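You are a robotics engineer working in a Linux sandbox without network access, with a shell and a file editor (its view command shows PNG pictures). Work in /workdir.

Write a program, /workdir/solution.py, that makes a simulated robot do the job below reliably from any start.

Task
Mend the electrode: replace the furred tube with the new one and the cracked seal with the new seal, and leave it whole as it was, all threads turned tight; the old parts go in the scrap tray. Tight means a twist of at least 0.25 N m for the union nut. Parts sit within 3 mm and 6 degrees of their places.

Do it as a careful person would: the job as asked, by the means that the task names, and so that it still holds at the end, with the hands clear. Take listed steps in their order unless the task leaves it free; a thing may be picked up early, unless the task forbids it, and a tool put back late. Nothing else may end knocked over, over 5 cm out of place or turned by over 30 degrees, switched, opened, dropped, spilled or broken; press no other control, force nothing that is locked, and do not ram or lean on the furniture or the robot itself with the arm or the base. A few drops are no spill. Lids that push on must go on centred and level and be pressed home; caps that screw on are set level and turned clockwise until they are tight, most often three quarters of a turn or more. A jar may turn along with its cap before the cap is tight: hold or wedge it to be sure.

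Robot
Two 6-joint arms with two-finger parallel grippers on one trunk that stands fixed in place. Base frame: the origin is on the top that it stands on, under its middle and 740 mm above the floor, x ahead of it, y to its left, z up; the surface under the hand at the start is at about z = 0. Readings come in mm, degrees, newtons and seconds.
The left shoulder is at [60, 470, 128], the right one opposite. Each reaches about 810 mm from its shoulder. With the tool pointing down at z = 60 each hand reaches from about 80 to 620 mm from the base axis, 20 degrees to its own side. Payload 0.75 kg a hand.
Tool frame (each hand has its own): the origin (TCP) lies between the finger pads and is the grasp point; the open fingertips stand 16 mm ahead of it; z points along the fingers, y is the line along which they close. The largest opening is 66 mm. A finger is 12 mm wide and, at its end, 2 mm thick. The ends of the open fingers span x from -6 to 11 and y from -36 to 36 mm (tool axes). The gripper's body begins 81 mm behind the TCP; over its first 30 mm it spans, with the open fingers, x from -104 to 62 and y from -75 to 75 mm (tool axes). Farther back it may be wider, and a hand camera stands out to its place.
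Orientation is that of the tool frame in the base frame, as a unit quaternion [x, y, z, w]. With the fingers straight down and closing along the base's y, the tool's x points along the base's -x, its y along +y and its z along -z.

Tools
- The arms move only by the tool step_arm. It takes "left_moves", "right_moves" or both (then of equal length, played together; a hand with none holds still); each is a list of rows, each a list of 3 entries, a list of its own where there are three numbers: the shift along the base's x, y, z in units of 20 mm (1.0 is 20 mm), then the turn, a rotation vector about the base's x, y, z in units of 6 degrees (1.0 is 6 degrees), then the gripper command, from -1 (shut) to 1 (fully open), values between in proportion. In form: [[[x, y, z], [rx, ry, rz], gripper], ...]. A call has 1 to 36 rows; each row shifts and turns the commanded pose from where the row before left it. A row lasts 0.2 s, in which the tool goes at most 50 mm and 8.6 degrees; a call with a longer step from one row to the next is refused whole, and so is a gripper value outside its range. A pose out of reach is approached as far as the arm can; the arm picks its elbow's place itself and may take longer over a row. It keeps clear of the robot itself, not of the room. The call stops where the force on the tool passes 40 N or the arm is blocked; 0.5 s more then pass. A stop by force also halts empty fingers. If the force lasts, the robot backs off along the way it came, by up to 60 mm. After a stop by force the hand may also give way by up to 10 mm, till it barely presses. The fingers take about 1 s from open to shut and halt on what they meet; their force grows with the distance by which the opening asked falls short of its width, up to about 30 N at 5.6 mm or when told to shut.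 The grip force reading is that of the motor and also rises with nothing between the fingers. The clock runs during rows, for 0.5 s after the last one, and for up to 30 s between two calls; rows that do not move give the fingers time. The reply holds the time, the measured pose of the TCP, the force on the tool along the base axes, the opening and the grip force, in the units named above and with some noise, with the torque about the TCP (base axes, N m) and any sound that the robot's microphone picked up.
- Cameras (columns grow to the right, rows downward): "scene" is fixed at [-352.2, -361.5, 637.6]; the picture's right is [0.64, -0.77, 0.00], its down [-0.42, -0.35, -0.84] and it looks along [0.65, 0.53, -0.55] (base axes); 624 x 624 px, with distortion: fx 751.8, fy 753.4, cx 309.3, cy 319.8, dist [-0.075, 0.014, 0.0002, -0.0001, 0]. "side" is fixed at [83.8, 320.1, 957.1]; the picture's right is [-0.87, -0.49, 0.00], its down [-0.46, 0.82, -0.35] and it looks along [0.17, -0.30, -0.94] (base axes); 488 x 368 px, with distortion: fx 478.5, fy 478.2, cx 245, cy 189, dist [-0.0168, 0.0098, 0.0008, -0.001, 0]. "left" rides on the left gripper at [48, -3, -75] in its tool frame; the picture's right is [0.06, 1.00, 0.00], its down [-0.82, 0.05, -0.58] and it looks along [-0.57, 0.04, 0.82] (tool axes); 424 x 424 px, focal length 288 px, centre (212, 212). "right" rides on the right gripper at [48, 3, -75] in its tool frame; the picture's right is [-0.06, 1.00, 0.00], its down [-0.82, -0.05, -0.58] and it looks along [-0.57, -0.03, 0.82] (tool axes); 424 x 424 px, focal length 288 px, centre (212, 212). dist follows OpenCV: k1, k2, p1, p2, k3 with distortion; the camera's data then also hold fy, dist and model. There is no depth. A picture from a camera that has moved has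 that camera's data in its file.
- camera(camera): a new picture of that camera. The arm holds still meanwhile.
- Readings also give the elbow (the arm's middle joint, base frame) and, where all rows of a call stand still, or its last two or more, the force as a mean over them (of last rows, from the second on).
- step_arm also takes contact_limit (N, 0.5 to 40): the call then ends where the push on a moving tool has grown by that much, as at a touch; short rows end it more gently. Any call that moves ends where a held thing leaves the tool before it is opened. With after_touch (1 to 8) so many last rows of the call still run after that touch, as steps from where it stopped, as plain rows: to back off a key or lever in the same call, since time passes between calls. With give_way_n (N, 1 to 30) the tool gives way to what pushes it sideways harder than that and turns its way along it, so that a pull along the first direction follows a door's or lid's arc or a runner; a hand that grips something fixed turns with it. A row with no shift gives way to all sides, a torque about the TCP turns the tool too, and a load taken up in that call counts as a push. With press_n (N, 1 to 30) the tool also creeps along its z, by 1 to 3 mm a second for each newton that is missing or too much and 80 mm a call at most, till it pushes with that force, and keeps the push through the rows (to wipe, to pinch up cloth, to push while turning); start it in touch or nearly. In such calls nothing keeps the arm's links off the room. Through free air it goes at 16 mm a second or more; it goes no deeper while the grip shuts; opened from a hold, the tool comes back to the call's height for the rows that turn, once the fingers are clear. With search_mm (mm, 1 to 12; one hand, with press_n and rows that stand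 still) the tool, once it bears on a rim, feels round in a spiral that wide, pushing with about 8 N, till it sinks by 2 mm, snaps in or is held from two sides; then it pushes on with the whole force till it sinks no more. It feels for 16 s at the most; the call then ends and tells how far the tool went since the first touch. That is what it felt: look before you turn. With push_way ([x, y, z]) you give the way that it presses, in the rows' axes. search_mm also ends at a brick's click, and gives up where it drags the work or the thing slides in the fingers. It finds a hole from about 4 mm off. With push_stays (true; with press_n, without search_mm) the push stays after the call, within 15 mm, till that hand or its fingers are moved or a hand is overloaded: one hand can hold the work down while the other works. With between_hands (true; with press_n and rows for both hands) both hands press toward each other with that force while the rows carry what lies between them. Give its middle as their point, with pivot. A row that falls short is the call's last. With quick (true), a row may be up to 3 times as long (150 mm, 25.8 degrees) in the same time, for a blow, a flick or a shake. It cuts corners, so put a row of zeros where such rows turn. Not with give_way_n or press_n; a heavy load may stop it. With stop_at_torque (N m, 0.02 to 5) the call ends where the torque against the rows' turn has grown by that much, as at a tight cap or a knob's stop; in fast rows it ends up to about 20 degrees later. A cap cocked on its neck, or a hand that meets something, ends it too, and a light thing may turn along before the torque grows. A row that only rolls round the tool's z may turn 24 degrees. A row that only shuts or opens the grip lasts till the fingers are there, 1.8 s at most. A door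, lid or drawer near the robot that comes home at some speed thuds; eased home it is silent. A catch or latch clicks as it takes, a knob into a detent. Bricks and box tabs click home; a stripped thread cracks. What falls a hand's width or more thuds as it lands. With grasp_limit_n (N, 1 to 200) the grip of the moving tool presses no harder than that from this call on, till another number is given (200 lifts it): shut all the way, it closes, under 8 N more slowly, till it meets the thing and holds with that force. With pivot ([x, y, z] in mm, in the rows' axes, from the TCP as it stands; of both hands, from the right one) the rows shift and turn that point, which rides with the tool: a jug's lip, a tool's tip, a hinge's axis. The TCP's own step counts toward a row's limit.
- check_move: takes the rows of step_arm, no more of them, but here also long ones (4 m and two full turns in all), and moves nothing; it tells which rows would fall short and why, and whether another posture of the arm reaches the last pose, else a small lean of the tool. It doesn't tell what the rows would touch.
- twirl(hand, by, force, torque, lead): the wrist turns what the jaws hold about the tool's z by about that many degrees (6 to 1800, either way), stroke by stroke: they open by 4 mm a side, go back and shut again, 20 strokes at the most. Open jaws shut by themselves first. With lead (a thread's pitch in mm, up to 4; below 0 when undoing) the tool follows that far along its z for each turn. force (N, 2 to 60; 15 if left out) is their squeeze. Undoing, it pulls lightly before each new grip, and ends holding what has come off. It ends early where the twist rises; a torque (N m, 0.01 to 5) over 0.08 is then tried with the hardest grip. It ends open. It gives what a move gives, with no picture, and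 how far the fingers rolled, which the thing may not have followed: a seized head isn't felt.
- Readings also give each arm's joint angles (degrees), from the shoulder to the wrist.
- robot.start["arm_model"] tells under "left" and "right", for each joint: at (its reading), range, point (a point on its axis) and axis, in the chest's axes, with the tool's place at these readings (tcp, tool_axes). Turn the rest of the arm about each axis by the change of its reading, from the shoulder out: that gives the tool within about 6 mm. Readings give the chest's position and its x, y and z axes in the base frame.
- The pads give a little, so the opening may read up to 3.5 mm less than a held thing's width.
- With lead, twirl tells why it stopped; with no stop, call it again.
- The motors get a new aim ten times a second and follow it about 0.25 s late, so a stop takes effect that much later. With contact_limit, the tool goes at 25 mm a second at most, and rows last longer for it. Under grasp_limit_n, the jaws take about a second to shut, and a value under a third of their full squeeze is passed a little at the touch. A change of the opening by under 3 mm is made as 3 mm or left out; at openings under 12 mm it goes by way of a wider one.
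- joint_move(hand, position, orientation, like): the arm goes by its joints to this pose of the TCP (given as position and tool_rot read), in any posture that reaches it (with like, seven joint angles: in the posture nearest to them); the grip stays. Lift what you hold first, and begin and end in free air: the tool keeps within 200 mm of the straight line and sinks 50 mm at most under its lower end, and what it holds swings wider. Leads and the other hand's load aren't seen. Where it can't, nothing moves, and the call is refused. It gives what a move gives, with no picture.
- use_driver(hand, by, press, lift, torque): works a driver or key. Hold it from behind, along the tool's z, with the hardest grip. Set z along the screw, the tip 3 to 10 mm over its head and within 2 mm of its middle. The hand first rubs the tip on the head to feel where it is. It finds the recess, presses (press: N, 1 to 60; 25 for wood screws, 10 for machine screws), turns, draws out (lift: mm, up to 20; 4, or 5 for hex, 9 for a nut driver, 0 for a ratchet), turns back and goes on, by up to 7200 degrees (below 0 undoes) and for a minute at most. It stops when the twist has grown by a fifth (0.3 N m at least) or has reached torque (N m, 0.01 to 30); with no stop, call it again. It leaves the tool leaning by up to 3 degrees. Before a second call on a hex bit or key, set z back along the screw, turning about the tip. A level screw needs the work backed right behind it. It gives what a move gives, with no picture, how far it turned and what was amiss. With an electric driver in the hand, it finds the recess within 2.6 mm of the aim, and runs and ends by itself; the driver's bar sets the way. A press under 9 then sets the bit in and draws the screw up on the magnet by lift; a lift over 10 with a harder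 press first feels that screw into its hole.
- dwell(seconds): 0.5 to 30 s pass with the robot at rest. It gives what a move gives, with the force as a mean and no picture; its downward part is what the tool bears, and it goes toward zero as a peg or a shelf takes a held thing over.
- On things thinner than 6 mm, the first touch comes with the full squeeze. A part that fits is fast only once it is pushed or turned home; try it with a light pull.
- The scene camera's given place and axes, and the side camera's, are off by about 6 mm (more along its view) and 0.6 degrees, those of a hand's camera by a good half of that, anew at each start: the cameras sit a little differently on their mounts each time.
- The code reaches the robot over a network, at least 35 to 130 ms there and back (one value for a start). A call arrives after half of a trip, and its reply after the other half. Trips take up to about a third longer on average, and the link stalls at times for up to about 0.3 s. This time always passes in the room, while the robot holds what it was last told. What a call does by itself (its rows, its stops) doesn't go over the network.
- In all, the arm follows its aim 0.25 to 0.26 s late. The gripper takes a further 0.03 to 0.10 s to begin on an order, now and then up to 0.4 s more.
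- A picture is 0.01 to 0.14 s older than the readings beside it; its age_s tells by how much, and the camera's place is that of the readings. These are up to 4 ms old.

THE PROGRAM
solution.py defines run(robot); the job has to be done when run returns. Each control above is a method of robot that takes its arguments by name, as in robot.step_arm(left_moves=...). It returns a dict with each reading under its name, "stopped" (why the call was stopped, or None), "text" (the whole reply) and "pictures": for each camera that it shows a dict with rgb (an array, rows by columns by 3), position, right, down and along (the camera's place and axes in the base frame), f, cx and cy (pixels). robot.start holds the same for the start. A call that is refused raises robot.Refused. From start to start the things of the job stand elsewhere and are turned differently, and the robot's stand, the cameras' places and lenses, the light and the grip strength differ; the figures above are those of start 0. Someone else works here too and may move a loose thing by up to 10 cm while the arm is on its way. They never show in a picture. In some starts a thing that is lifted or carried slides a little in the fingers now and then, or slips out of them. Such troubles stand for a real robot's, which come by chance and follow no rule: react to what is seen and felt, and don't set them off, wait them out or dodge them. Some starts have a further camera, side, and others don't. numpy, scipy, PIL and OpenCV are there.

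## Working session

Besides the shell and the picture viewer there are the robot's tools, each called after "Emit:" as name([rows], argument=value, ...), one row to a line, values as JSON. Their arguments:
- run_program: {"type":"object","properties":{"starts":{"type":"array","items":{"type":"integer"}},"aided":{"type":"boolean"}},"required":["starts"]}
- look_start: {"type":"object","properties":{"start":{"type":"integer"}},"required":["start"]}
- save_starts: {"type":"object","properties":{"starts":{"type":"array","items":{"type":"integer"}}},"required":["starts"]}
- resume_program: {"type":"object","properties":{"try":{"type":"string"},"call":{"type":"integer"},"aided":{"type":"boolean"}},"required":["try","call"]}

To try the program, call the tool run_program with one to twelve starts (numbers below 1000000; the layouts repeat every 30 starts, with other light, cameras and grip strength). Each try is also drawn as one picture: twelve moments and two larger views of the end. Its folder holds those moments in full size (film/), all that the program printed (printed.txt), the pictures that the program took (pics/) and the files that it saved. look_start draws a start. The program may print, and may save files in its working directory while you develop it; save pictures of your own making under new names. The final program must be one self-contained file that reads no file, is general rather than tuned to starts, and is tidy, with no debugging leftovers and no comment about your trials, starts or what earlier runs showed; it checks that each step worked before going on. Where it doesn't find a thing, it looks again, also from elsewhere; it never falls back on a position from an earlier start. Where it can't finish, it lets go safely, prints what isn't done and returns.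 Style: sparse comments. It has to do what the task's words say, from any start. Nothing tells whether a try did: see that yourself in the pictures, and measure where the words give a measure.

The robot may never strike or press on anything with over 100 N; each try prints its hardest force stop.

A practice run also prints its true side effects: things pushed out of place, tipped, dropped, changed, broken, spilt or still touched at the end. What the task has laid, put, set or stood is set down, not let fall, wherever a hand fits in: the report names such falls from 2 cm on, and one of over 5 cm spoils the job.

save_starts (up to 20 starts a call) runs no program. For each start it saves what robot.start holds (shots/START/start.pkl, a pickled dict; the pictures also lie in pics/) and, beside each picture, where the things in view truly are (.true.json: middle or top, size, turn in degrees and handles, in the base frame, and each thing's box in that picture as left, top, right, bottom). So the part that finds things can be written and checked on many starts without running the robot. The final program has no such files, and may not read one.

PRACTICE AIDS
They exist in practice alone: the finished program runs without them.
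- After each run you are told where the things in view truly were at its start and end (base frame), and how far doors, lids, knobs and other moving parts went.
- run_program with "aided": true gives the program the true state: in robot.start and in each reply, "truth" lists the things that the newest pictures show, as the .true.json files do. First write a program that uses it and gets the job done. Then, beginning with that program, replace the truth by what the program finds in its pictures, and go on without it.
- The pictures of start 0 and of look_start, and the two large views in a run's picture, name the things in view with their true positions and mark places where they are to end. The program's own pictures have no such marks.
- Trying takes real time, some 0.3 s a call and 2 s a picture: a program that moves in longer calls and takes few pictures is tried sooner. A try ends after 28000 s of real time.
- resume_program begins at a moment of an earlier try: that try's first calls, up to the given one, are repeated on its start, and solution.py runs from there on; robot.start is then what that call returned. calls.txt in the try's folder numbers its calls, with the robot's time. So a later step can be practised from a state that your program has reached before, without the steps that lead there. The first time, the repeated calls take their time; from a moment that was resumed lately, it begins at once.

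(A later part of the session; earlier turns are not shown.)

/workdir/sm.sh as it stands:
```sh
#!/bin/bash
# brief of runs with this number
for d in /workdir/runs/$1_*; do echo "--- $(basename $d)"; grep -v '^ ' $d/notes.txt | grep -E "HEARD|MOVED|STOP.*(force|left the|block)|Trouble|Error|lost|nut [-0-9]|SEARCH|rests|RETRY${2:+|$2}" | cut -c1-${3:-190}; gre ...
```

```bash
cd /workdir; ./sm.sh 024
```

```text
--- 024_start1
14 ===== undo_nut 14.2
48 nut 6.88 [0.28, 0.9, 0.9, 0.9] nut[160, 150, 98] t0
174 rests [7.55, -40.28, 11.25] 17.28
<run_path>.Trouble: the new seal is not in the fingers
170 ===== fit_seal 222.3
--- 024_start32
15 ===== undo_nut 15.9
50 nut 6.93 [0.31, 0.92, 0.92, 0.92] nut[310, 150, 98] t0
169 rests [1.6, -48.25, 14.0] 0.64
205 SEARCH [-6.9, 5.73, 81.23] ['the left tool went since the first touch: [-7.7, 6.7, -3.0]'] seal[308, 150, 86] t2
206 STOP step_arm stopped in row 1 (left hand): the held thing left the tool; the commanded pose is now the measured one
<run_path>.Trouble: stopped in row 1 (left hand): the held thing left the tool; the commanded pose is now the measured one
165 ===== fit_seal 234.1
--- 024_start33
14 ===== undo_nut 14.1
53 nut 7.07 [0.26, 0.85, 0.86, 0.85] nut[160, 50, 98] t0
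172 rests [-1.69, -50.09, 14.25] 1.06
195 SEARCH [-2.59, -5.84, 86.05] ['the right tool went since the first touch: [-2.2, -6.6, -2.8]'] seal[158, 45, 87] t10
233 SEARCH [-5.53, -6.74, 86.98] ['the right tool went since the first touch: [-2.6, -4.5, 0.1]'] seal[155, 44, 88] t1
273 SEARCH [-11.43, -11.06, 86.65] ['the right tool went since the first touch: [-3.5, -1.5, 0.0]'] seal[150, 42, 89] t3
274 STOP step_arm stopped in row 3 (right hand): the held thing left the tool; the commanded pose is now the measured one
<run_path>.Trouble: stopped in row 3 (right hand): the held thing left the tool; the commanded pose is now the measured one
168 ===== fit_seal 235.6
--- 024_start34
14 ===== undo_nut 13.7
55 nut 7.07 [0.3, 0.26, 0.82, 0.82] nut[210, 50, 98] t0
174 rests [0.85, -50.18, 14.25] 1.45
239 ===== tighten_nut 302.4
280 nut 0.06 [0.92, 0.92, 0.92, 0.92] nut[210, 50, 90] t0
239 ===== tighten_nut 302.4
--- 024_start36
14 ===== undo_nut 15.4
53 nut 6.83 [0.25, 0.84, 0.84, 0.84] nut[110, 100, 98] t0
175 rests [1.79, -50.23, 14.25] 1.15
202 SEARCH [0.62, -2.58, 86.68] ['the left tool went since the first touch: [1.2, 0.2, 0.2]'] seal[111, 100, 85] t1
241 SEARCH [-0.78, 1.8, 82.67] ['the left tool went since the first touch: [-4.5, 2.2, -1.5]'] seal[109, 103, 88] t8
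<run_path>.Trouble: the hand does not come to the head
246 ===== return_head 337.1
--- 024_start37
15 ===== undo_nut 17.5
58 nut 7.08 [0.27, 0.87, 0.87, 0.87] nut[260, 50, 98] t0
177 rests [-0.05, -50.19, 14.25] 1.4
205 SEARCH [1.27, 6.85, 83.77] ['the right tool went since the first touch: [0.7, 5.0, 0.0]'] seal[261, 57, 87] t7
<run_path>.Trouble: the new seal is not where it was
172 ===== fit_seal 247.9
--- 024_start39
15 ===== undo_nut 16.2
49 nut 6.81 [0.29, 0.39, 0.84, 0.83] nut[260, 100, 98] t0
60 STOP step_arm stopped in row 6 (left hand): the held thing left the tool; the commanded pose is now the measured one
60 MOVED union nut [260.0, 100.0, 108.0] -> [260.0, 100.0, 98.0] 0 hands [260.6, 96.5, 231.8] [256.7, -332.8, 322.7]
<run_path>.Trouble: stopped in row 6 (left hand): the held thing left the tool; the commanded pose is now the measured one
49 ===== park_head 90.6
--- 024_start40
15 ===== undo_nut 15.7
49 nut 7.18 [0.28, 0.88, 0.88, 0.88] nut[160, 150, 98] t0
<run_path>.Trouble: the new seal is not where it was
159 ===== fit_seal 221.8
--- 024_start44
15 ===== undo_nut 16.7
52 nut 6.93 [0.24, 0.8, 0.81, 0.81] nut[261, 0, 98] t0
178 rests [1.76, -47.23, 14.5] 1.96
234 lost [(0.95, 19)]
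<run_path>.Trouble: lost sight of the holder
218 ===== return_head 293.9
--- 024_start49
15 ===== undo_nut 16.7
53 nut 7.28 [0.25, 0.78, 0.78, 0.79] nut[210, 100, 98] t0
175 rests [7.52, -49.2, 14.0] 0.44
247 ===== tighten_nut 335.3
288 nut 0.06 [0.9, 0.91, 0.91, 0.9] nut[210, 100, 90] t0
247 ===== tighten_nut 335.3
--- 024_start51
14 ===== undo_nut 14.1
50 nut 6.92 [0.26, 0.83, 0.83, 0.83] nut[211, 50, 98] t0
174 rests [4.8, -49.73, 14.25] 1.1
240 ===== tighten_nut 314.8
284 nut 0.01 [0.9, 0.91, 0.9, 0.9] nut[210, 50, 90] t0
240 ===== tighten_nut 314.8
--- 024_start54
15 ===== undo_nut 16.1
51 nut 6.85 [0.25, 0.39, 0.89, 0.89] nut[160, 0, 98] t0
<run_path>.Trouble: a place is out of reach
82 ===== scrap_tube 120.9
```

```bash
cd /workdir && ls && wc -l src/*.py && cat mk.sh sm.sh && cat dev/e10.py
```

```text
dev
mk.sh
mont.py
pics
runs
shots
sm.sh
solution.py
src
src_old
start0
summ.py
v
   90 src/a_geom.py
  130 src/b_solid.py
  186 src/c_view.py
   33 src/d_model.py
  253 src/e_hand.py
   72 src/f_grasp.py
  517 src/g_job.py
 1281 total
#!/bin/bash
cd /workdir; cat src/[a-g]_*.py dev/dbg.py "$@" > solution.py
#!/bin/bash
# brief of runs with this number
for d in /workdir/runs/$1_*; do echo "--- $(basename $d)"; grep -v '^ ' $d/notes.txt | grep -E "HEARD|MOVED|STOP.*(force|left the|block)|Trouble|Error|lost|nut [-0-9]|SEARCH|rests|RETRY${2:+|$2}" | cut -c1-${3:-190}; grep '=====' $d/notes.txt | grep -v note | tail -1; done
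_c2=Link.call
def _seen(self,name,**kw):
    r=_c2(self,name,**kw)
    if 'truth' in r:
        if not hasattr(self,'known'): self.known={}
        for t in r['truth']:
            if 'centre' in t:
                o=self.known.get(t['name']); self.known[t['name']]=t
                hands=[np.array(self.last[h+'_position']) for h in ('left','right')]
                if o and norm(np.subtract(o['centre'],t['centre']))>9 and min(norm(h-t['centre']) for h in hands)>(130 if any(k in t['name'] for k in ('nut','shank','guard','collar')) else 70):
                    note('MOVED',t['name'],o['centre'],'->',t['centre'],t['tilt'],'hands',hands[0],hands[1])
    if 'heard' in r['text']: note('HEARD',[l for l in r['text'].split('\n') if 'heard' in l])
    return r
Link.call=_seen
def seen(job,*names):
    K=getattr(job.link,'known',{})
    if not names:
        names={'head':('shank',),}.get(job.held.part.name,(job.held.part.name,)) if job.held else ('nut','new')
    return ' '.join('%s%s t%s'%(n.split()[-1],[int(x) for x in t['centre']],t['tilt']) for n,t in K.items() if any(k in n for k in names))
@wrapped
def run(robot):
    job=Job(robot)
    for step in (job.survey,job.look_at_rest,job.undo_nut,job.park_head,job.scrap_tube,job.scrap_seal,job.fit_tube,job.fit_seal,job.return_head,job.tighten_nut):
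        note('=====',step.__name__,job.link.last['clock']); step()
    print('done')
```

```bash
cd /workdir && cat src/a_geom.py src/b_solid.py src/c_view.py
```

```text
"""Mends a spot-welding electrode: swaps its cooling tube and its seal, and closes it again."""
import copy
import itertools

import cv2
import numpy as np
from scipy.spatial.transform import Rotation as Rot


class Trouble(Exception):
    """A step did not work."""


# ---------------------------------------------------------------- poses (mm, degrees)

UP = np.array([0.0, 0.0, 1.0])


def pose(p=(0, 0, 0), rv=(0, 0, 0)):
    T = np.eye(4)
    T[:3, :3] = Rot.from_rotvec(np.array(rv, float), degrees=True).as_matrix()
    T[:3, 3] = p
    return T


def inv(T):
    M = np.eye(4)
    M[:3, :3] = T[:3, :3].T
    M[:3, 3] = -T[:3, :3].T @ T[:3, 3]
    return M


def apply(T, P):
    return np.asarray(P, float) @ T[:3, :3].T + T[:3, 3]


def rotvec(T):
    return Rot.from_matrix(T[:3, :3]).as_rotvec(degrees=True)


def unit(v):
    return v / (np.linalg.norm(v, axis=-1, keepdims=True) + 1e-12)


def norm(v):
    return float(np.linalg.norm(v))


def gap(A, B):
    """Shift and turn that lead from pose A to pose B."""
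    return np.r_[B[:3, 3] - A[:3, 3], rotvec(B @ inv(A))]


def moved(T, step):
    M = pose(rv=step[3:]) @ T
    M[:3, 3] = T[:3, 3] + step[:3]
    return M


def raised(T, dz):
    return pose((0, 0, dz)) @ T


def tool_pose(p, heading, tilt=0.0):
    """Fingers down, leaning by tilt toward the heading, which is also the way the camera looks."""
    return pose(p, (0, 0, heading)) @ pose(rv=(0, 180 - tilt, 0))


def standing(foot, heading, axis=UP):
    """The pose of a round thing with its foot here and its z along the axis."""
    turn = np.cross(UP, axis)
    return pose(foot, unit(turn) * np.degrees(np.arctan2(norm(turn), axis[2]))) @ pose(rv=(0, 0, heading))


def toward(heading):
    return np.array([np.cos(np.radians(heading)), np.sin(np.radians(heading)), 0])


def bearing(v):
    return float(np.degrees(np.arctan2(v[1], v[0])))


def wrap(angle):
    return (angle + 180) % 360 - 180


def lean(T):
    return float(np.degrees(np.arccos(np.clip(T[2, 2], -1, 1))))


# ---------------------------------------------------------------- solids

# Colours of upward faces, and how bright the sides are beside them.
TABLE, BLUE, BLACK, SCREW = (58, 88, 95, 1), (61, 89, 116, 0.68), (45, 52, 57, 0.62), (26, 29, 34, 0.9)
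COPPER, BRASS, GOLD = (85, 62, 50, 1), (110, 85, 35, 1), (150, 125, 50, 1)
IVORY, WHITE, GREEN = (135, 135, 122, 0.94), (150, 152, 150, 1), (65, 160, 92, 1)
RED, AZURE, ORANGE = (150, 55, 50, 1), (55, 95, 160, 1), (140, 110, 95, 0.75)
PINK, BORE, RUBBER, UNKNOWN = (140, 105, 85, 1), (50, 25, 15, 1), (45, 48, 48, 0.8), (0, 0, 0, 0)


class Solid:
    """A box (half sizes a, b), a tube (radii a, b) or a ball (radius a); edges tells whether to look for its outline."""

    def __init__(self, kind, T, a, b, h, colour, edges=True):
        self.kind, self.T, self.a, self.b, self.h, self.colour, self.edges = kind, T, a, b, h, colour, edges

    def hit(self, rays):
        """Distance along each ray from the origin, and the shade of the face met."""
        o, d = -self.T[:3, 3] @ self.T[:3, :3], rays @ self.T[:3, :3]
        d = np.where(np.abs(d) < 1e-9, 1e-9, d)
        if self.kind == 'ball':
            mid = -d @ o
            q = mid * mid - o @ o + self.a ** 2
            return np.where((q > 0) & (mid > 0), mid - np.sqrt(np.abs(q)), np.inf), np.ones(len(d))

        def span(r):
            flat = (d[:, :2] ** 2).sum(1)
            mid = -(d[:, :2] @ o[:2]) / flat
            q = mid * mid - (o[:2] @ o[:2] - r * r) / flat
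            half = np.where(q > 0, np.sqrt(np.abs(q)), -1e6)
            return mid - half, mid + half

        z0, z1 = np.sort([-o[2] / d[:, 2], (self.h - o[2]) / d[:, 2]], axis=0)
        if self.kind == 'box':
            half = np.array([self.a, self.b])
            near, far = np.sort([(-half - o[:2]) / d[:, :2], (half - o[:2]) / d[:, :2]], axis=0)
            s0, s1 = near.max(1), far.min(1)
        else:
            s0, s1 = span(self.a)
        t, shade = np.maximum(z0, s0), np.where(z0 > s0, 1.0, self.colour[3])
        if self.kind == 'tube' and self.b:
            i0, i1 = span(self.b)
            hole = (t > i0) & (t < i1)
            t, shade = np.where(hole, i1, t), np.where(hole & (self.colour != GREEN), 0.35, shade)
        return np.where((t < np.minimum(z1, s1)) & (t > 0), t, np.inf), shade

    def beside(self, P):
        """How far the points lie outside the solid's ground plan, and their heights over its foot."""
        p = apply(inv(self.T), P)
        if self.kind == 'box':
            return np.linalg.norm(np.maximum(np.abs(p[:, :2]) - (self.a, self.b), 0), axis=1), p[:, 2]
        return np.maximum(np.hypot(p[:, 0], p[:, 1]) - self.a, 0), p[:, 2]

    def distance(self, P):
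        across, z = self.beside(P)
        return float(np.hypot(across, np.maximum(np.abs(z - self.h / 2) - self.h / 2, 0)).min())

    def outline(self, step):
        """Points on the edges and on the silhouette seen from the origin, with their tangents."""
        o = -self.T[:3, 3] @ self.T[:3, :3]
        a, b, h = self.a, self.b, self.h
        points, tangents = [], []

        def line(p, q):
            p, q = np.array(p, float), np.array(q, float)
            n = max(int(round(norm(q - p), 1) / step), 1)
            points.append(p + np.outer((np.arange(n) + 0.5) / n, q - p))
            tangents.append(np.tile(unit(q - p), (n, 1)))

        def circle(centre, r, u=(1, 0, 0), v=(0, 1, 0)):
            n = max(int(2 * np.pi * round(r, 1) / step), 10)
            w = np.arange(n)[:, None] * 2 * np.pi / n
            points.append(centre + r * (np.cos(w) * u + np.sin(w) * v))
            tangents.append(np.cos(w) * v - np.sin(w) * u)

        if self.kind == 'box':
            corners = [(a, b), (-a, b), (-a, -b), (a, -b)]
            for p, q in zip(corners, corners[1:] + corners[:1]):
                line((*p, 0), (*q, 0))
                line((*p, h), (*q, h))
                line((*p, 0), (*p, h))
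        elif self.kind == 'ball':
            k, u = a * a / (o @ o), unit(np.cross(o, [0.1, 0.9, 0.3]))
            circle(o * k, a * np.sqrt(abs(1 - k)), u, np.cross(unit(o), u))
        else:
            for r, z in itertools.product((a, b) if b else (a,), (0, h)):
                circle(UP * z, r)
            far = norm(o[:2])
            for side in (1, -1) if far > a else ():
                w = np.arctan2(o[1], o[0]) + side * np.arccos(a / far)
                line((a * np.cos(w), a * np.sin(w), 0), (a * np.cos(w), a * np.sin(w), h))
        return apply(self.T, np.vstack(points)), np.vstack(tangents) @ self.T[:3, :3].T


def box(x, y, sx, sy, z0, z1, colour, edges=True):
    return Solid('box', pose((x, y, z0)), sx / 2, sy / 2, z1 - z0, colour, edges)


def tube(outer, bore, z0, z1, colour, x=0, y=0, edges=True):
    return Solid('tube', pose((x, y, z0)), outer / 2, bore / 2, z1 - z0, colour, edges)


def placed(solids, T):
    return [Solid(s.kind, T @ s.T, s.a, s.b, s.h, s.colour, s.edges) for s in solids]


def hiding(solids, T, margin=1.0):
    return [Solid(s.kind, T @ s.T, s.a + margin, s.b + margin if s.kind == 'box' else 0, s.h, UNKNOWN, False)
            for s in solids]


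def headway(solids, P):
    """How far the points can sink before one meets the table or a low solid."""
    ways = [P[:, 2]]
    for solid in solids:
        across, z = solid.beside(P)
        ways.append((z - solid.h)[(across == 0) & (solid.T[2, 3] + solid.h < 20)])
    return float(np.concatenate(ways).min())


def cast(solids, rays):
    depth, which = np.full(len(rays), np.inf), np.full(len(rays), -1)
    colour = np.tile(np.array(TABLE[:3], float), (len(rays), 1))
    for i, solid in enumerate(solids):
        t, shade = solid.hit(rays)
        near = t < depth
        depth[near], which[near], colour[near] = t[near], i, np.outer(shade[near], solid.colour[:3])
    return depth, colour, which


# ---------------------------------------------------------------- fitting solids to a picture

# Hue counts for more than brightness, which shading changes.
HUE = 2.2 * np.eye(3) - 1.2 / 3
# Weights on the logarithms of red, green and blue that set a colour off from the table.
TINTS = {BLUE: (0, -3, 3), RED: (1, -0.5, -0.5), BLACK: (0.3, -0.9, -0.7)}


class View:
    def __init__(self, picture):
        rgb = np.ascontiguousarray(picture['rgb'])
        self.K = np.array([[picture['f'], 0, picture['cx'] - 0.5],
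                           [0, picture.get('fy', picture['f']), picture['cy'] - 0.5], [0, 0, 1]])
        if 'dist' in picture:
            rgb = cv2.undistort(rgb, self.K, np.array(picture['dist'], float))
        self.rgb = rgb
        self.img = cv2.GaussianBlur(rgb.astype(np.float32), (0, 0), 0.6)
        axes = np.array([picture['right'], picture['down'], picture['along']]).T
        self.T = pose(picture['position'], Rot.from_matrix(axes).as_rotvec(degrees=True))
        self.blind = np.zeros(rgb.shape[:2], bool)

    def greenness(self):
        red, green, blue = cv2.split(self.img)
        return np.maximum(green - np.maximum(red, blue), -10) / 50

    def showing(self, solids):
        """The view in which these solids stand out best: for green ones, all else takes the table's colour."""
        if solids[0].colour != GREEN:
            return self
        view = copy.copy(self)
        view.img = (self.greenness()[..., None] * np.subtract(GREEN, TABLE)[:3] + TABLE[:3]).astype(np.float32)
        return view

    def pixels(self, P):
        q = P @ self.K.T
        return q[..., :2] / np.maximum(q[..., 2:], 1e-3)

    def rays(self, uv):
        return unit(np.c_[uv, np.ones(len(uv))] @ np.linalg.inv(self.K).T)

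    def normals(self, P, tangents):
        return unit(self.pixels(P + 0.1 * tangents) - self.pixels(P))[:, ::-1] * [1, -1]

    def shows(self, P):
        uv = self.pixels(P)
        ok = (P[:, 2] > 10) & (uv > 3).all(1) & (uv < np.array(self.blind.shape[::-1]) - 4).all(1)
        ok[ok] = ~self.blind[uv[ok, 1].astype(int), uv[ok, 0].astype(int)]
        return ok

    def sample(self, uv):
        uv = uv.astype(np.float32)
        return cv2.remap(self.img, uv[..., 0], uv[..., 1], cv2.INTER_LINEAR, borderMode=cv2.BORDER_REPLICATE)

    def edges(self, solids, others=(), step=2.5):
        """Visible edge points of solids in the camera's frame, their image normals and expected contrast."""
        parts = [s.outline(step) for s in solids if s.edges]
        P, tangents = np.vstack([p for p, _ in parts]), np.vstack([t for _, t in parts])
        keep = self.shows(P)
        P, uv, n = P[keep], self.pixels(P[keep]), self.normals(P[keep], tangents[keep])
        everything = list(solids) + list(others)
        across = np.vstack([uv + k * n for k in (-1.6, -0.3, 0.3, 1.6, 0)])
        depth, colour, which = cast(everything, self.rays(across))
        depth, which = depth.reshape(5, -1), which.reshape(5, -1)
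        tone = np.log(colour.reshape(5, -1, 3) + 15) @ HUE
        change = tone[2] - tone[1]
        size = np.linalg.norm(change, axis=1)
        ok = (depth[4] > np.linalg.norm(P, axis=1) - 1.5) & (size > 0.15)
        ok &= np.linalg.norm(tone[3] - tone[0] - change, axis=1) < 0.75 * size
        ok &= np.array([s.colour != UNKNOWN for s in everything] + [True])[which].all(0)
        return P[ok], n[ok], unit(change[ok])

    def response(self, uv, n, change, reach):
        s = np.arange(-reach - 1, reach + 1.01, 0.5)
        profile = self.sample(uv[:, None] + s[None, :, None] * n[:, None])
        level = cv2.blur(profile, (9, 1))[:, 2:-2] + 15
        rise = ((profile[:, 4:] - profile[:, :-4]) / level) @ HUE
        along = np.einsum('nsc,nc->ns', rise, change)
        slope = np.einsum('nsc,nc->ns', profile[:, 3:-1] - profile[:, 1:-3], change @ HUE / level.mean(1))
        return s[2:-2], along * np.clip(along / (np.linalg.norm(rise, axis=2) + 1e-6), 0, 1), slope

    def match(self, uv, n, change, reach):
        """For each edge point, the way along its normal to the picture's edge, and a weight."""
        s, strength, slope = self.response(uv, n, change, reach)
        peak = np.zeros_like(strength)
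        top = (slope[:, 1:-1] >= slope[:, :-2]) & (slope[:, 1:-1] > slope[:, 2:])
        peak[:, 1:-1] = top * np.tanh(strength[:, 1:-1] / 0.35) * np.exp(-0.5 * (s[1:-1] / reach) ** 2)
        i, k = np.arange(len(uv)), np.clip(peak.argmax(1), 1, len(s) - 2)
        a, b, c = slope[i, k - 1], slope[i, k], slope[i, k + 1]
        shift = s[k] + 0.25 * np.clip((c - a) / np.maximum(2 * b - a - c, 1e-6), -1, 1)
        return shift, (peak[i, k] > 0.1) * np.clip(strength[i, k] / 0.2, 0, 1)

    def slide(self, P, n, change, reach):
        """Turn about the camera that best lays the edge points on the picture's edges."""
        uv = self.pixels(P)
        s, strength, _ = self.response(uv, n, change, int(reach * 1.5) + 10)
        strength = cv2.dilate(np.tanh(np.maximum(strength, 0) / 0.3), np.ones((1, 5)))
        strength -= cv2.blur(strength, (31, 1))
        grid = np.arange(-reach, reach + 1, 2.0)
        shifts = np.stack(np.meshgrid(grid, grid), -1).reshape(-1, 2)
        index = np.clip(np.rint((shifts @ n.T - s[0]) * 2).astype(int), 0, len(s) - 1)
        best = shifts[strength[np.arange(len(uv)), index].mean(1).argmax()]
        return pose(rv=np.degrees(np.cross(*self.rays(uv.mean(0) + np.array([[0, 0], best])))))

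    def fit(self, T, edges_at, sigma, frame=None, reach=0):
        """Refines the pose T (camera frame) of a thing whose edges are edges_at(T).

        sigma tells how far it may shift and turn along the axes of frame (the camera's if left out).
        Returns the pose, the share of edge points that lie on edges of the picture, and their number.
        """
        first, frame = T, np.eye(4) if frame is None else frame
        stiffness = np.diag(np.array(sigma, float) ** -2)
        for r in (reach, reach // 2) if reach > 8 else ():
            P, n, change = edges_at(T)
            if len(P) >= 10:
                T = self.slide(P, n, change, r) @ T
        for r in (7, 5, 4, 3, 2.5, 2):
            P, n, change = edges_at(T)
            if len(P) < 10:
                return first, 0.0, 0
            shift, weight = self.match(self.pixels(P), n, change, r)
            goal, local = self.pixels(P) + shift[:, None] * n, apply(inv(T), P)
            for _ in range(3):
                P = apply(T, local)
                uv = self.pixels(P)
                error = ((goal - uv) * n).sum(1)
                g = np.c_[n * self.K[0, 0], -((uv - self.K[:2, 2]) * n).sum(1)] / P[:, 2:] @ frame[:3, :3]
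                J = np.c_[g, np.radians(np.cross(apply(inv(frame), P), g))]
                w = weight / (1 + (error / (0.2 * r)) ** 2)
                off = gap(np.eye(4), inv(frame) @ T @ inv(first) @ frame)
                x = np.linalg.solve(J.T @ (J * w[:, None]) + stiffness, J.T @ (w * error) - stiffness @ off)
                T = frame @ pose(x[:3], x[3:]) @ inv(frame) @ T
        good = (weight > 0.3) & (np.abs(error) < 1)
        return T, float(good.mean()), int(good.sum())

    def fit_solids(self, T, solids, others, sigma, frame=None, reach=0, step=2.5):
        return self.fit(T, lambda X: self.edges(placed(solids, X), others, step), sigma, frame, reach)

    def tones(self, colour, places):
        """How much of this colour the picture shows at these places; nan where it does not see them."""
        P = apply(inv(self.T), places)
        tone = np.log(self.sample(self.pixels(P)) + 15) @ TINTS[colour]
        return np.where(self.shows(P.reshape(-1, 3)).reshape(tone.shape), tone, np.nan).astype(np.float32)

    def footprints(self, slab, middle, radius, count=3):
        """The likeliest poses, within radius of middle, of a box that stands on the table."""
        cell, half = 3.0, (slab.a, slab.b)
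        n = int((radius + max(half)) / cell)
        x, y = np.meshgrid(*[np.arange(-n, n + 1, dtype=np.float32) * cell] * 2)
        maps = [self.tones(slab.colour, np.dstack([x + middle[0], y + middle[1], 0 * x + z])) for z in (0, slab.h)]
        peaks = []
        for yaw in range(0, 180, 4):
            frame, turn = pose((*middle[:2], 0), (0, 0, yaw)), cv2.getRotationMatrix2D((n, n), yaw, 1)
            foot, top = (cv2.warpAffine(m, turn, m.shape, borderValue=np.nan) for m in maps)
            eye, score = apply(inv(frame), self.T[:3, 3]), 0
            for k, side in itertools.product((0, 1), (-1, 1)):
                tone = np.where(side * (eye[k] - (x, y)[k]) > 0, foot, top)
                edge = np.roll(tone, side, 1 - k) - np.roll(tone, -side, 1 - k)
                edge = np.tanh(np.maximum(np.nan_to_num(edge), 0) / 0.3)
                edge = cv2.blur(edge, (1, int(1.8 * half[1] / cell)) if k == 0 else (int(1.8 * half[0] / cell), 1))
                score = score + np.sqrt(np.abs(np.roll(edge, -side * round(half[k] / cell), 1 - k)))
            score *= np.hypot(x, y) < radius
            for _ in range(count):
                i, j = np.unravel_index(score.argmax(), score.shape)
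                peaks.append((score[i, j], frame @ pose((x[i, j], y[i, j], 0))))
                score[max(i - 5, 0):i + 6, max(j - 5, 0):j + 6] = 0
        best = []
        for _, T in sorted(peaks, key=lambda p: -p[0]):
            if len(best) < count and all(norm(T[:3, 3] - B[:3, 3]) > 15 for B in best):
                best.append(T)
        return best

    def on_level(self, T, z):
        """The upright pose at height z (base frame) that looks like the pose T (camera frame)."""
        W, eye = self.T @ T, self.T[:3, 3]
        return pose(eye + (W[:3, 3] - eye) * (z - eye[2]) / (W[2, 3] - eye[2]), (0, 0, bearing(W[:3, 0])))

    def search(self, solids, middle, radius, others=()):
        """How well the solids, of which the first is a box on the table, fit at best, and where."""
        best = -1.0, None
        for place, flip in itertools.product(self.footprints(solids[0], middle, radius), (0, 180)):
            T = inv(self.T) @ place @ pose(rv=(0, 0, flip)) @ inv(solids[0].T)
            T, share, count = self.fit_solids(T, solids, others, (8, 8, 4, 1, 1, 6), frame=T)
            best = max(best, (share * count / (count + 15), self.on_level(T, 0)), key=lambda b: b[0])
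        return best
```

```bash
cd /workdir && cat src/d_model.py src/e_hand.py src/f_grasp.py
```

```text
# ---------------------------------------------------------------- the things of the job

def holder_solids():
    solids = [box(0, 0, 68, 96, 0, 25.6, BLUE), box(0, 0, 40, 40, 0, 29.5, ORANGE),
              tube(39.5, 0, 29.5, 72, COPPER), tube(36.2, 20.5, 72, 82, PINK), tube(24.5, 20.5, 82, 85, PINK),
              tube(20.8, 0, 72, 80, BORE, edges=False)]
    solids += [tube(9.5, 0, 25.6, 30.2, SCREW, x, y) for x in (24, -24) for y in (38, -38)]
    for turn, colour in ((-90, AZURE), (90, RED)):
        nipple = [tube(9.7, 0, 34, 40.5, colour), tube(10, 0, 19, 34, UNKNOWN, edges=False)]
        solids += placed(nipple, pose((0, 0, 48.4), (turn, 0, 0)))
    return solids


def plate_solids(middle, length, socket, rails):
    solids = [box(0, middle, 51.8, length, 0, 5.8, BLACK), tube(19.8, 10, 5.8, 25.3, BLACK, y=socket)]
    solids += [box(0, rails + y, 33.7, 6, 5.8, 14, BLACK) for y in (8, -8)]
    return solids + [tube(6.8, 0, 5.8, 9, SCREW, -19 * k, middle + k * (length / 2 - 6.9)) for k in (1, -1)]


HOLDER = holder_solids()
STAND = plate_solids(-28, 111.8, 0, -50)
REST = plate_solids(-42, 139.8, -44, -84) + [tube(31.7, 22, 5.8, 25.3, BLACK)]
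NUT = [tube(47, 0, 8, 36, UNKNOWN, edges=False), tube(46.5, 0, 36, 41, GOLD, edges=False),
       tube(44.2, 0, 42.1, 45.3, IVORY), tube(29.3, 21.4, 45.3, 69.5, IVORY)]
SHANK = [tube(20, 0, 0, 92, COPPER, edges=False), Solid('ball', pose((0, 0, 97)), 9.7, 0, 0, COPPER)]
HEAD = NUT + SHANK
OLD_TUBE = [tube(9, 0, 0, 85, UNKNOWN, edges=False)]
OLD_SEAL = [tube(35, 25, 0, 6, RUBBER)]
NEW_TUBE = [tube(8.4, 0, 0, 18, BRASS, edges=False), tube(9.1, 5.5, 18, 84, WHITE), tube(7.8, 5.5, 84, 85, WHITE)]
TRAY = [box(0, 0, 110, 150, 0, 25, RED)]
NEW_SEAL = [tube(34.7, 25.7, 0.6, 5.4, GREEN)]


# ---------------------------------------------------------------- an arm with its hand and camera

JOINTS = [0, 1, 3, 4, 5, 6]
OPEN = 66.0
# A fully open finger's outline as its camera sees it, and the rest of its bulk (tool frame).
FINGER = np.array([[13.8, 47.8, -13.3], [8.4, 33.2, 16.3], [-1.6, 32.9, 15.5], [-20.2, 38.0, -36.7]])
FINGER_ROOT = np.array([[16, 53, -22], [20, 110, -30], [10, 110, -60], [-30, 38, -60], [14, 33, -40]])
# How much error (mm squared) a move of each joint is expected to leave.
JOINT_COST = np.array([0.08, 0.8, 0.25, 0.03, 0.05, 0.02])
# How far (degrees) a joint's command leads it at rest, and how much more it takes to move it.
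BIAS, FRICTION = np.array([0, -0.8, -0.5, 0, -0.1, 0]), np.array([0.25, 1.0, 0.5, 0.18, 0.3, 0.15])
BODY = np.array(list(itertools.product(np.linspace(-104, 70, 12), np.linspace(-75, 75, 11), (-81, -110))))


class Hand:
    """Poses given to and taken from a hand are true ones: its readings, corrected by what its camera saw."""

    def __init__(self, link, name):
        self.link, self.name = link, name
        start = link.last
        model, chest = start['arm_model'][name], np.array(start['chest position'])
        self.zero = np.array(model['at'])[JOINTS]
        self.range = np.array(model['range'])[JOINTS]
        self.points = np.array(model['point'])[JOINTS] + chest
        self.axes = unit(np.array(model['axis'])[JOINTS])
        self.home = pose(np.array(model['tcp']) + chest,
                         Rot.from_matrix(np.array(model['tool_axes']).T).as_rotvec(degrees=True))
        self.shoulder = self.points[1]
        self.span = norm(self.points[2] - self.points[1]) + norm(self.points[4] - self.points[2])
        self.wrist = apply(inv(self.home), self.points[4])
        self.command = self.reading()
        self.grip = OPEN
        self.bias, self.friction, self.way = BIAS, FRICTION, np.zeros(6)
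        self.error = np.zeros(6)
        self.mount = inv(self.reading()) @ View(start['pictures'][name]).T

    def read(self, key):
        return self.link.last[f'{self.name}_{key}']

    def reading(self):
        return pose(self.read('position'), Rot.from_quat(self.read('tool_rot')).as_rotvec(degrees=True))

    def pose(self):
        return moved(self.reading(), self.error)

    def width(self):
        return self.read('grip_width')

    def forward(self, q):
        T, axes, points = np.eye(4), [], []
        for axis, point, angle in zip(self.axes, self.points, q - self.zero):
            axes.append(T[:3, :3] @ axis)
            points.append(apply(T, point))
            turn = pose(rv=axis * angle)
            turn[:3, 3] = point - turn[:3, :3] @ point
            T = T @ turn
        T = T @ self.home
        return T, np.vstack([np.radians(np.cross(axes, T[:3, 3] - np.array(points))).T, np.array(axes).T])

    def joints(self, T, q=None):
        q = np.array(self.read('joint angles'))[JOINTS] if q is None else q
        for _ in range(25):
            now, J = self.forward(q)
            step = gap(now, T)
            if np.abs(step).max() < 0.005:
                break
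            q = q + np.clip(np.linalg.solve(J.T @ J + 1e-4 * np.eye(6), J.T @ step), -15, 15)
        return q

    def spare_reach(self, T):
        return self.span - norm(apply(T, self.wrist) - self.shoulder)

    def within_reach(self, T):
        """The pose, leant outward as far as it takes to reach it."""
        axis = np.cross(toward(self.outward(T[:3, 3])), UP)
        for more in range(45):
            leant = moved(T, np.r_[0, 0, 0, axis * more])
            if self.spare_reach(leant) > 16:
                return leant
        raise Trouble('a place is out of reach')

    def bulk(self, T, opening):
        """Points on the fingers and the body, for the tool at T."""
        fingers = [(x, side * (opening / 2 + y), z) for side in (-1, 1) for z in (16, 8, 0, -15, -35, -60)
                   for x in (-2 + 0.35 * (z - 16), 9 - 0.15 * (z - 16)) for y in (0, 2 - 0.45 * (z - 16))]
        return apply(T, np.vstack([fingers, BODY]))

    def outward(self, p):
        return bearing(np.asarray(p)[:2] - self.shoulder[:2])

    def send(self, aims, still=0, **options):
        """Plays the commanded poses as rows; tells whether a limit that was asked for ended the call."""
        rows, grip = [], float(np.clip(2 * self.grip / OPEN - 1, -1, 1))
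        for aim in aims:
            step = gap(self.command, aim)
            parts = int(max(norm(step[:3]) / 45, norm(step[3:]) / 8.2)) + 1
            rows += [[(step[:3] / parts / 20).tolist(), (step[3:] / parts / 6).tolist(), grip]] * parts
            self.command = aim
        return self.play(rows + [[[0, 0, 0], [0, 0, 0], grip]] * still, **options)

    def twist(self):
        return self.read('joint angles')[6]

    def roll(self, twist, rate=22.0, **options):
        """Turns the last joint alone to this angle, which grows anticlockwise as seen from above."""
        angle = self.twist() - twist
        n, grip = int(abs(angle) / rate) + 1, float(np.clip(2 * self.grip / OPEN - 1, -1, 1))
        row = [[0, 0, 0], (self.command[:3, 2] * angle / n / 6).tolist(), grip]
        self.command = self.command @ pose(rv=(0, 0, angle))
        return self.play([row] * n, **options)

    def jump(self, goal):
        """A move by the joints in free air; after it the commanded pose is known exactly."""
        self.command = self.aim(self.joints(self.within_reach(moved(goal, -self.error))), 0)
        self.link.call('joint_move', hand=self.name, position=self.command[:3, 3].tolist(),
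                       orientation=Rot.from_matrix(self.command[:3, :3]).as_quat().tolist())

    def play(self, rows, **options):
        for i in range(0, len(rows), 36):
            reply = self.link.call('step_arm', **{f'{self.name}_moves': rows[i:i + 36]}, **options)
            if reply['stopped'] or 'out of reach' in reply['text']:
                self.command = self.reading()
                if reply['stopped'] and {'stop_at_torque', 'search_mm'} & set(options) and 'limit at' not in reply['stopped']:
                    return True
                raise Trouble(reply['stopped'] or 'a place is out of reach')
        return False

    def aim(self, q, way):
        """The command that brings the joints to q when they get there moving the given ways."""
        return self.forward(q + self.bias + self.friction * way)[0]

    def glide(self, *goals, speed=22.0, **options):
        """Straight lines through the goals, at speed mm a row."""
        now = self.reading()
        q, aims = self.joints(now), []
        for goal in goals:
            step = gap(now, self.within_reach(moved(goal, -self.error)))
            n = int(max(norm(step[:3]) / speed, norm(step[3:]) / 6.5)) + 1
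            for k in range(1, n + 1):
                last, q = q, self.joints(moved(now, step * k / n), q)
                self.way = np.tanh((q - last) * n / 0.3)
                aims.append(self.aim(q, self.way))
            now = moved(now, step)
        return self.send(aims, **options)

    def miss(self, goal, point):
        """Where a point of the tool, and the tool's attitude, fall short of the goal."""
        return gap(self.pose() @ pose(point), goal @ pose(point))

    def settle(self, goal, point=(0, 0, 0), across=0.6, height=1.5, tries=10):
        """Small moves in free air, against the joints' friction, until the tool's point is at the goal."""
        scale = np.array([1, 1, across / height, 0.7, 0.7, 0.25])
        for _ in range(tries):
            miss = self.miss(goal, point)
            if norm(miss[:2]) < across and abs(miss[2]) < height and norm(miss[3:5]) < 1.2:
                return True
            q = self.joints(self.reading())
            T, J = self.forward(q)
            J[:3] += np.radians(np.cross(J[3:].T, T[:3, :3] @ np.array(point, float))).T
            step = self.fewest_joints(J * scale[:, None], miss * scale)
            way = np.sign(step)
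            self.send([self.aim(q + step, way)])
            short = np.clip(q + step - self.joints(self.reading()), -0.6, 0.6) * np.abs(way)
            turned = way * self.way < 0
            self.friction = np.clip(self.friction + 0.15 * short * way * turned, 0.4 * FRICTION, 2 * FRICTION)
            self.bias = np.clip(self.bias + short * np.where(turned, 0.3, 0.5), BIAS - 1.2 * FRICTION, BIAS + FRICTION)
            self.way = np.where(way != 0, way, self.way)
        return False

    @staticmethod
    def fewest_joints(J, miss):
        best, least = np.zeros(6), np.inf
        for used in map(np.array, itertools.product((False, True), repeat=6)):
            if used.any():
                step = np.zeros(6)
                step[used] = np.linalg.solve(J[:, used].T @ J[:, used] + 0.01 * np.eye(used.sum()), J[:, used].T @ miss)
                cost = norm(miss - J @ step) ** 2 + JOINT_COST[used].sum()
                if cost < least:
                    best, least = step, cost
        return best

    def relax(self):
        """Takes the wind-up out of the arm, so that it stays where it is."""
        self.send([self.aim(self.joints(self.reading()), 0)])

    def set_grip(self, width, force=200):
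        self.grip = width
        self.send([], still=3, grasp_limit_n=force)

    def look(self):
        view = View(self.link.call('camera', camera=self.name)['pictures'][self.name])
        view.reading, view.given = self.reading(), view.T
        view.T = self.pose() @ self.mount
        blind = np.zeros(view.blind.shape, np.uint8)
        for side in (-1, 1):
            bulk = apply(inv(self.mount), self.finger(np.vstack([FINGER, FINGER_ROOT]), side))
            cv2.fillConvexPoly(blind, cv2.convexHull(view.pixels(bulk).astype(np.int32)), 1)
        view.blind = cv2.dilate(blind, np.ones((9, 9))) > 0
        return view

    def finger(self, points, side):
        return (points + [0, (self.width() - OPEN) / 2, 0]) * [1, side, 1]

    def calibrate(self):
        """Finds the camera's true place on the hand from the outline of the open fingers."""
        view = self.look()
        given = inv(view.given) @ view.reading
        view.blind[:] = False
        points, tangents = [], []
        for side, (i, n) in itertools.product((-1, 1), ((0, 16), (1, 8), (2, 22))):
            a, b = self.finger(FINGER[i:i + 2], side)
            points.append(a + np.linspace(0.1, 0.9, n)[:, None] * (b - a))
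            tangents.append(np.tile(unit(b - a) * -side, (n, 1)))
        points, tangents = np.vstack(points), np.vstack(tangents)

        def edges_at(T):
            P, D = apply(T, points), tangents @ T[:3, :3].T
            keep = view.shows(P)
            return P[keep], view.normals(P[keep], D[keep]), np.tile(unit(np.ones(3)), (keep.sum(), 1))

        fits = [view.fit(pose((0, 0, along)) @ given, edges_at, (4, 4, 6, 0.25, 0.25, 0.25), reach=24)
                for along in (0, -4, 4, -8, 8, -12, 12)]
        T, share, _ = max(fits, key=lambda f: round(f[1], 1))
        if share > 0.6:
            self.mount = inv(T)
        return share > 0.6

    def correct(self, view, T):
        """Takes T as the true pose of the camera that took the picture."""
        view.T = T
        self.error = gap(view.reading, T @ inv(self.mount))


class Link:
    def __init__(self, robot):
        self.robot, self.last, self.sounds = robot, robot.start, []

    def call(self, name, **arguments):
        try:
            reply = getattr(self.robot, name)(**arguments)
        except self.robot.Refused as refusal:
            raise Trouble(f'{name} was refused: {refusal}')
        if 'left_position' in reply:
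            self.last = reply
        self.sounds += [line for line in reply['text'].splitlines() if line.startswith('heard')]
        return reply

    def heard(self, sound):
        """Whether the sound came since it was last asked for."""
        before, self.sounds = self.sounds, [line for line in self.sounds if sound not in line]
        return len(before) > len(self.sounds)


# ---------------------------------------------------------------- places and grasps

class Site:
    """A fixture, and the loose things that are known to sit on it."""

    def __init__(self, name, solids):
        self.name, self.fixed, self.loose = name, solids, {}
        self.T, self.errors = None, {}

    def solids(self):
        return placed(self.fixed + [s for group in self.loose.values() for s in group], self.T)

    def put(self, part, z, y=0, play=0):
        T = pose((0, y, z))
        self.loose[part] = hiding(part.solids, T, play) if play else placed(part.solids, T)

    def at(self, z, y=0):
        return apply(self.T, (0, y, z))

    def middle(self):
        return apply(self.T, self.fixed[0].T[:3, 3])


class Part:
    """A round thing that is gripped at this height over its foot, give or take the margin, at this depth along the fingers."""

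    def __init__(self, name, solids, width, force, height, depth, margin):
        self.name, self.solids, self.width, self.force = name, solids, width, force
        self.height, self.pad, self.margin = height, np.array([3.4, 0, depth]), margin


class Grasp:
    """G is the part's pose in the tool's frame."""

    def __init__(self, hand, part, tilt):
        self.hand, self.part, self.tilt = hand, part, tilt
        self.G = inv(tool_pose((0, 0, part.height), 0, tilt) @ pose(-part.pad))

    def tool(self, foot, heading=None, axis=UP):
        """The tool's pose for the part standing with its foot here."""
        return standing(foot, self.hand.outward(foot) if heading is None else heading, axis) @ inv(self.G)

    def pose(self):
        return self.hand.pose() @ self.G

    def foot(self):
        return self.pose()[:3, 3]

    def holds(self):
        return self.hand.grip == 0 and abs(self.hand.width() - self.part.width) < 3.5

    def check(self):
        if not self.holds():
            raise Trouble(f'the {self.part.name} is not in the fingers')

    def refit(self, view, others):
        """Finds how the part lies in the fingers; tells whether it was seen there."""
        C, pad, fits = inv(self.hand.mount), pose(self.part.pad), []
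        view = view.showing(self.part.solids)
        for slide, swing in itertools.product((0, 4, -4, 8), (0, 6, -6, 12, -12)):
            G = pad @ pose(rv=(0, swing, 0)) @ inv(pad) @ self.G @ pose((0, 0, -slide))
            fits.append(view.fit_solids(C @ G, self.part.solids, others, (3, 1, 3, 1.5, 5, 0.5), frame=C @ pad, step=1.2))
            if fits[-1][1] > 0.7:
                break
        T, share, _ = max(fits, key=lambda f: f[1])
        note('held', len(fits), share, gap(self.G, self.hand.mount @ T))
        if share > 0.45:
            G = self.hand.mount @ T
            self.G = G @ pose(rv=(0, 0, bearing(G[1, :3]) - 90))
        return share > 0.45
```

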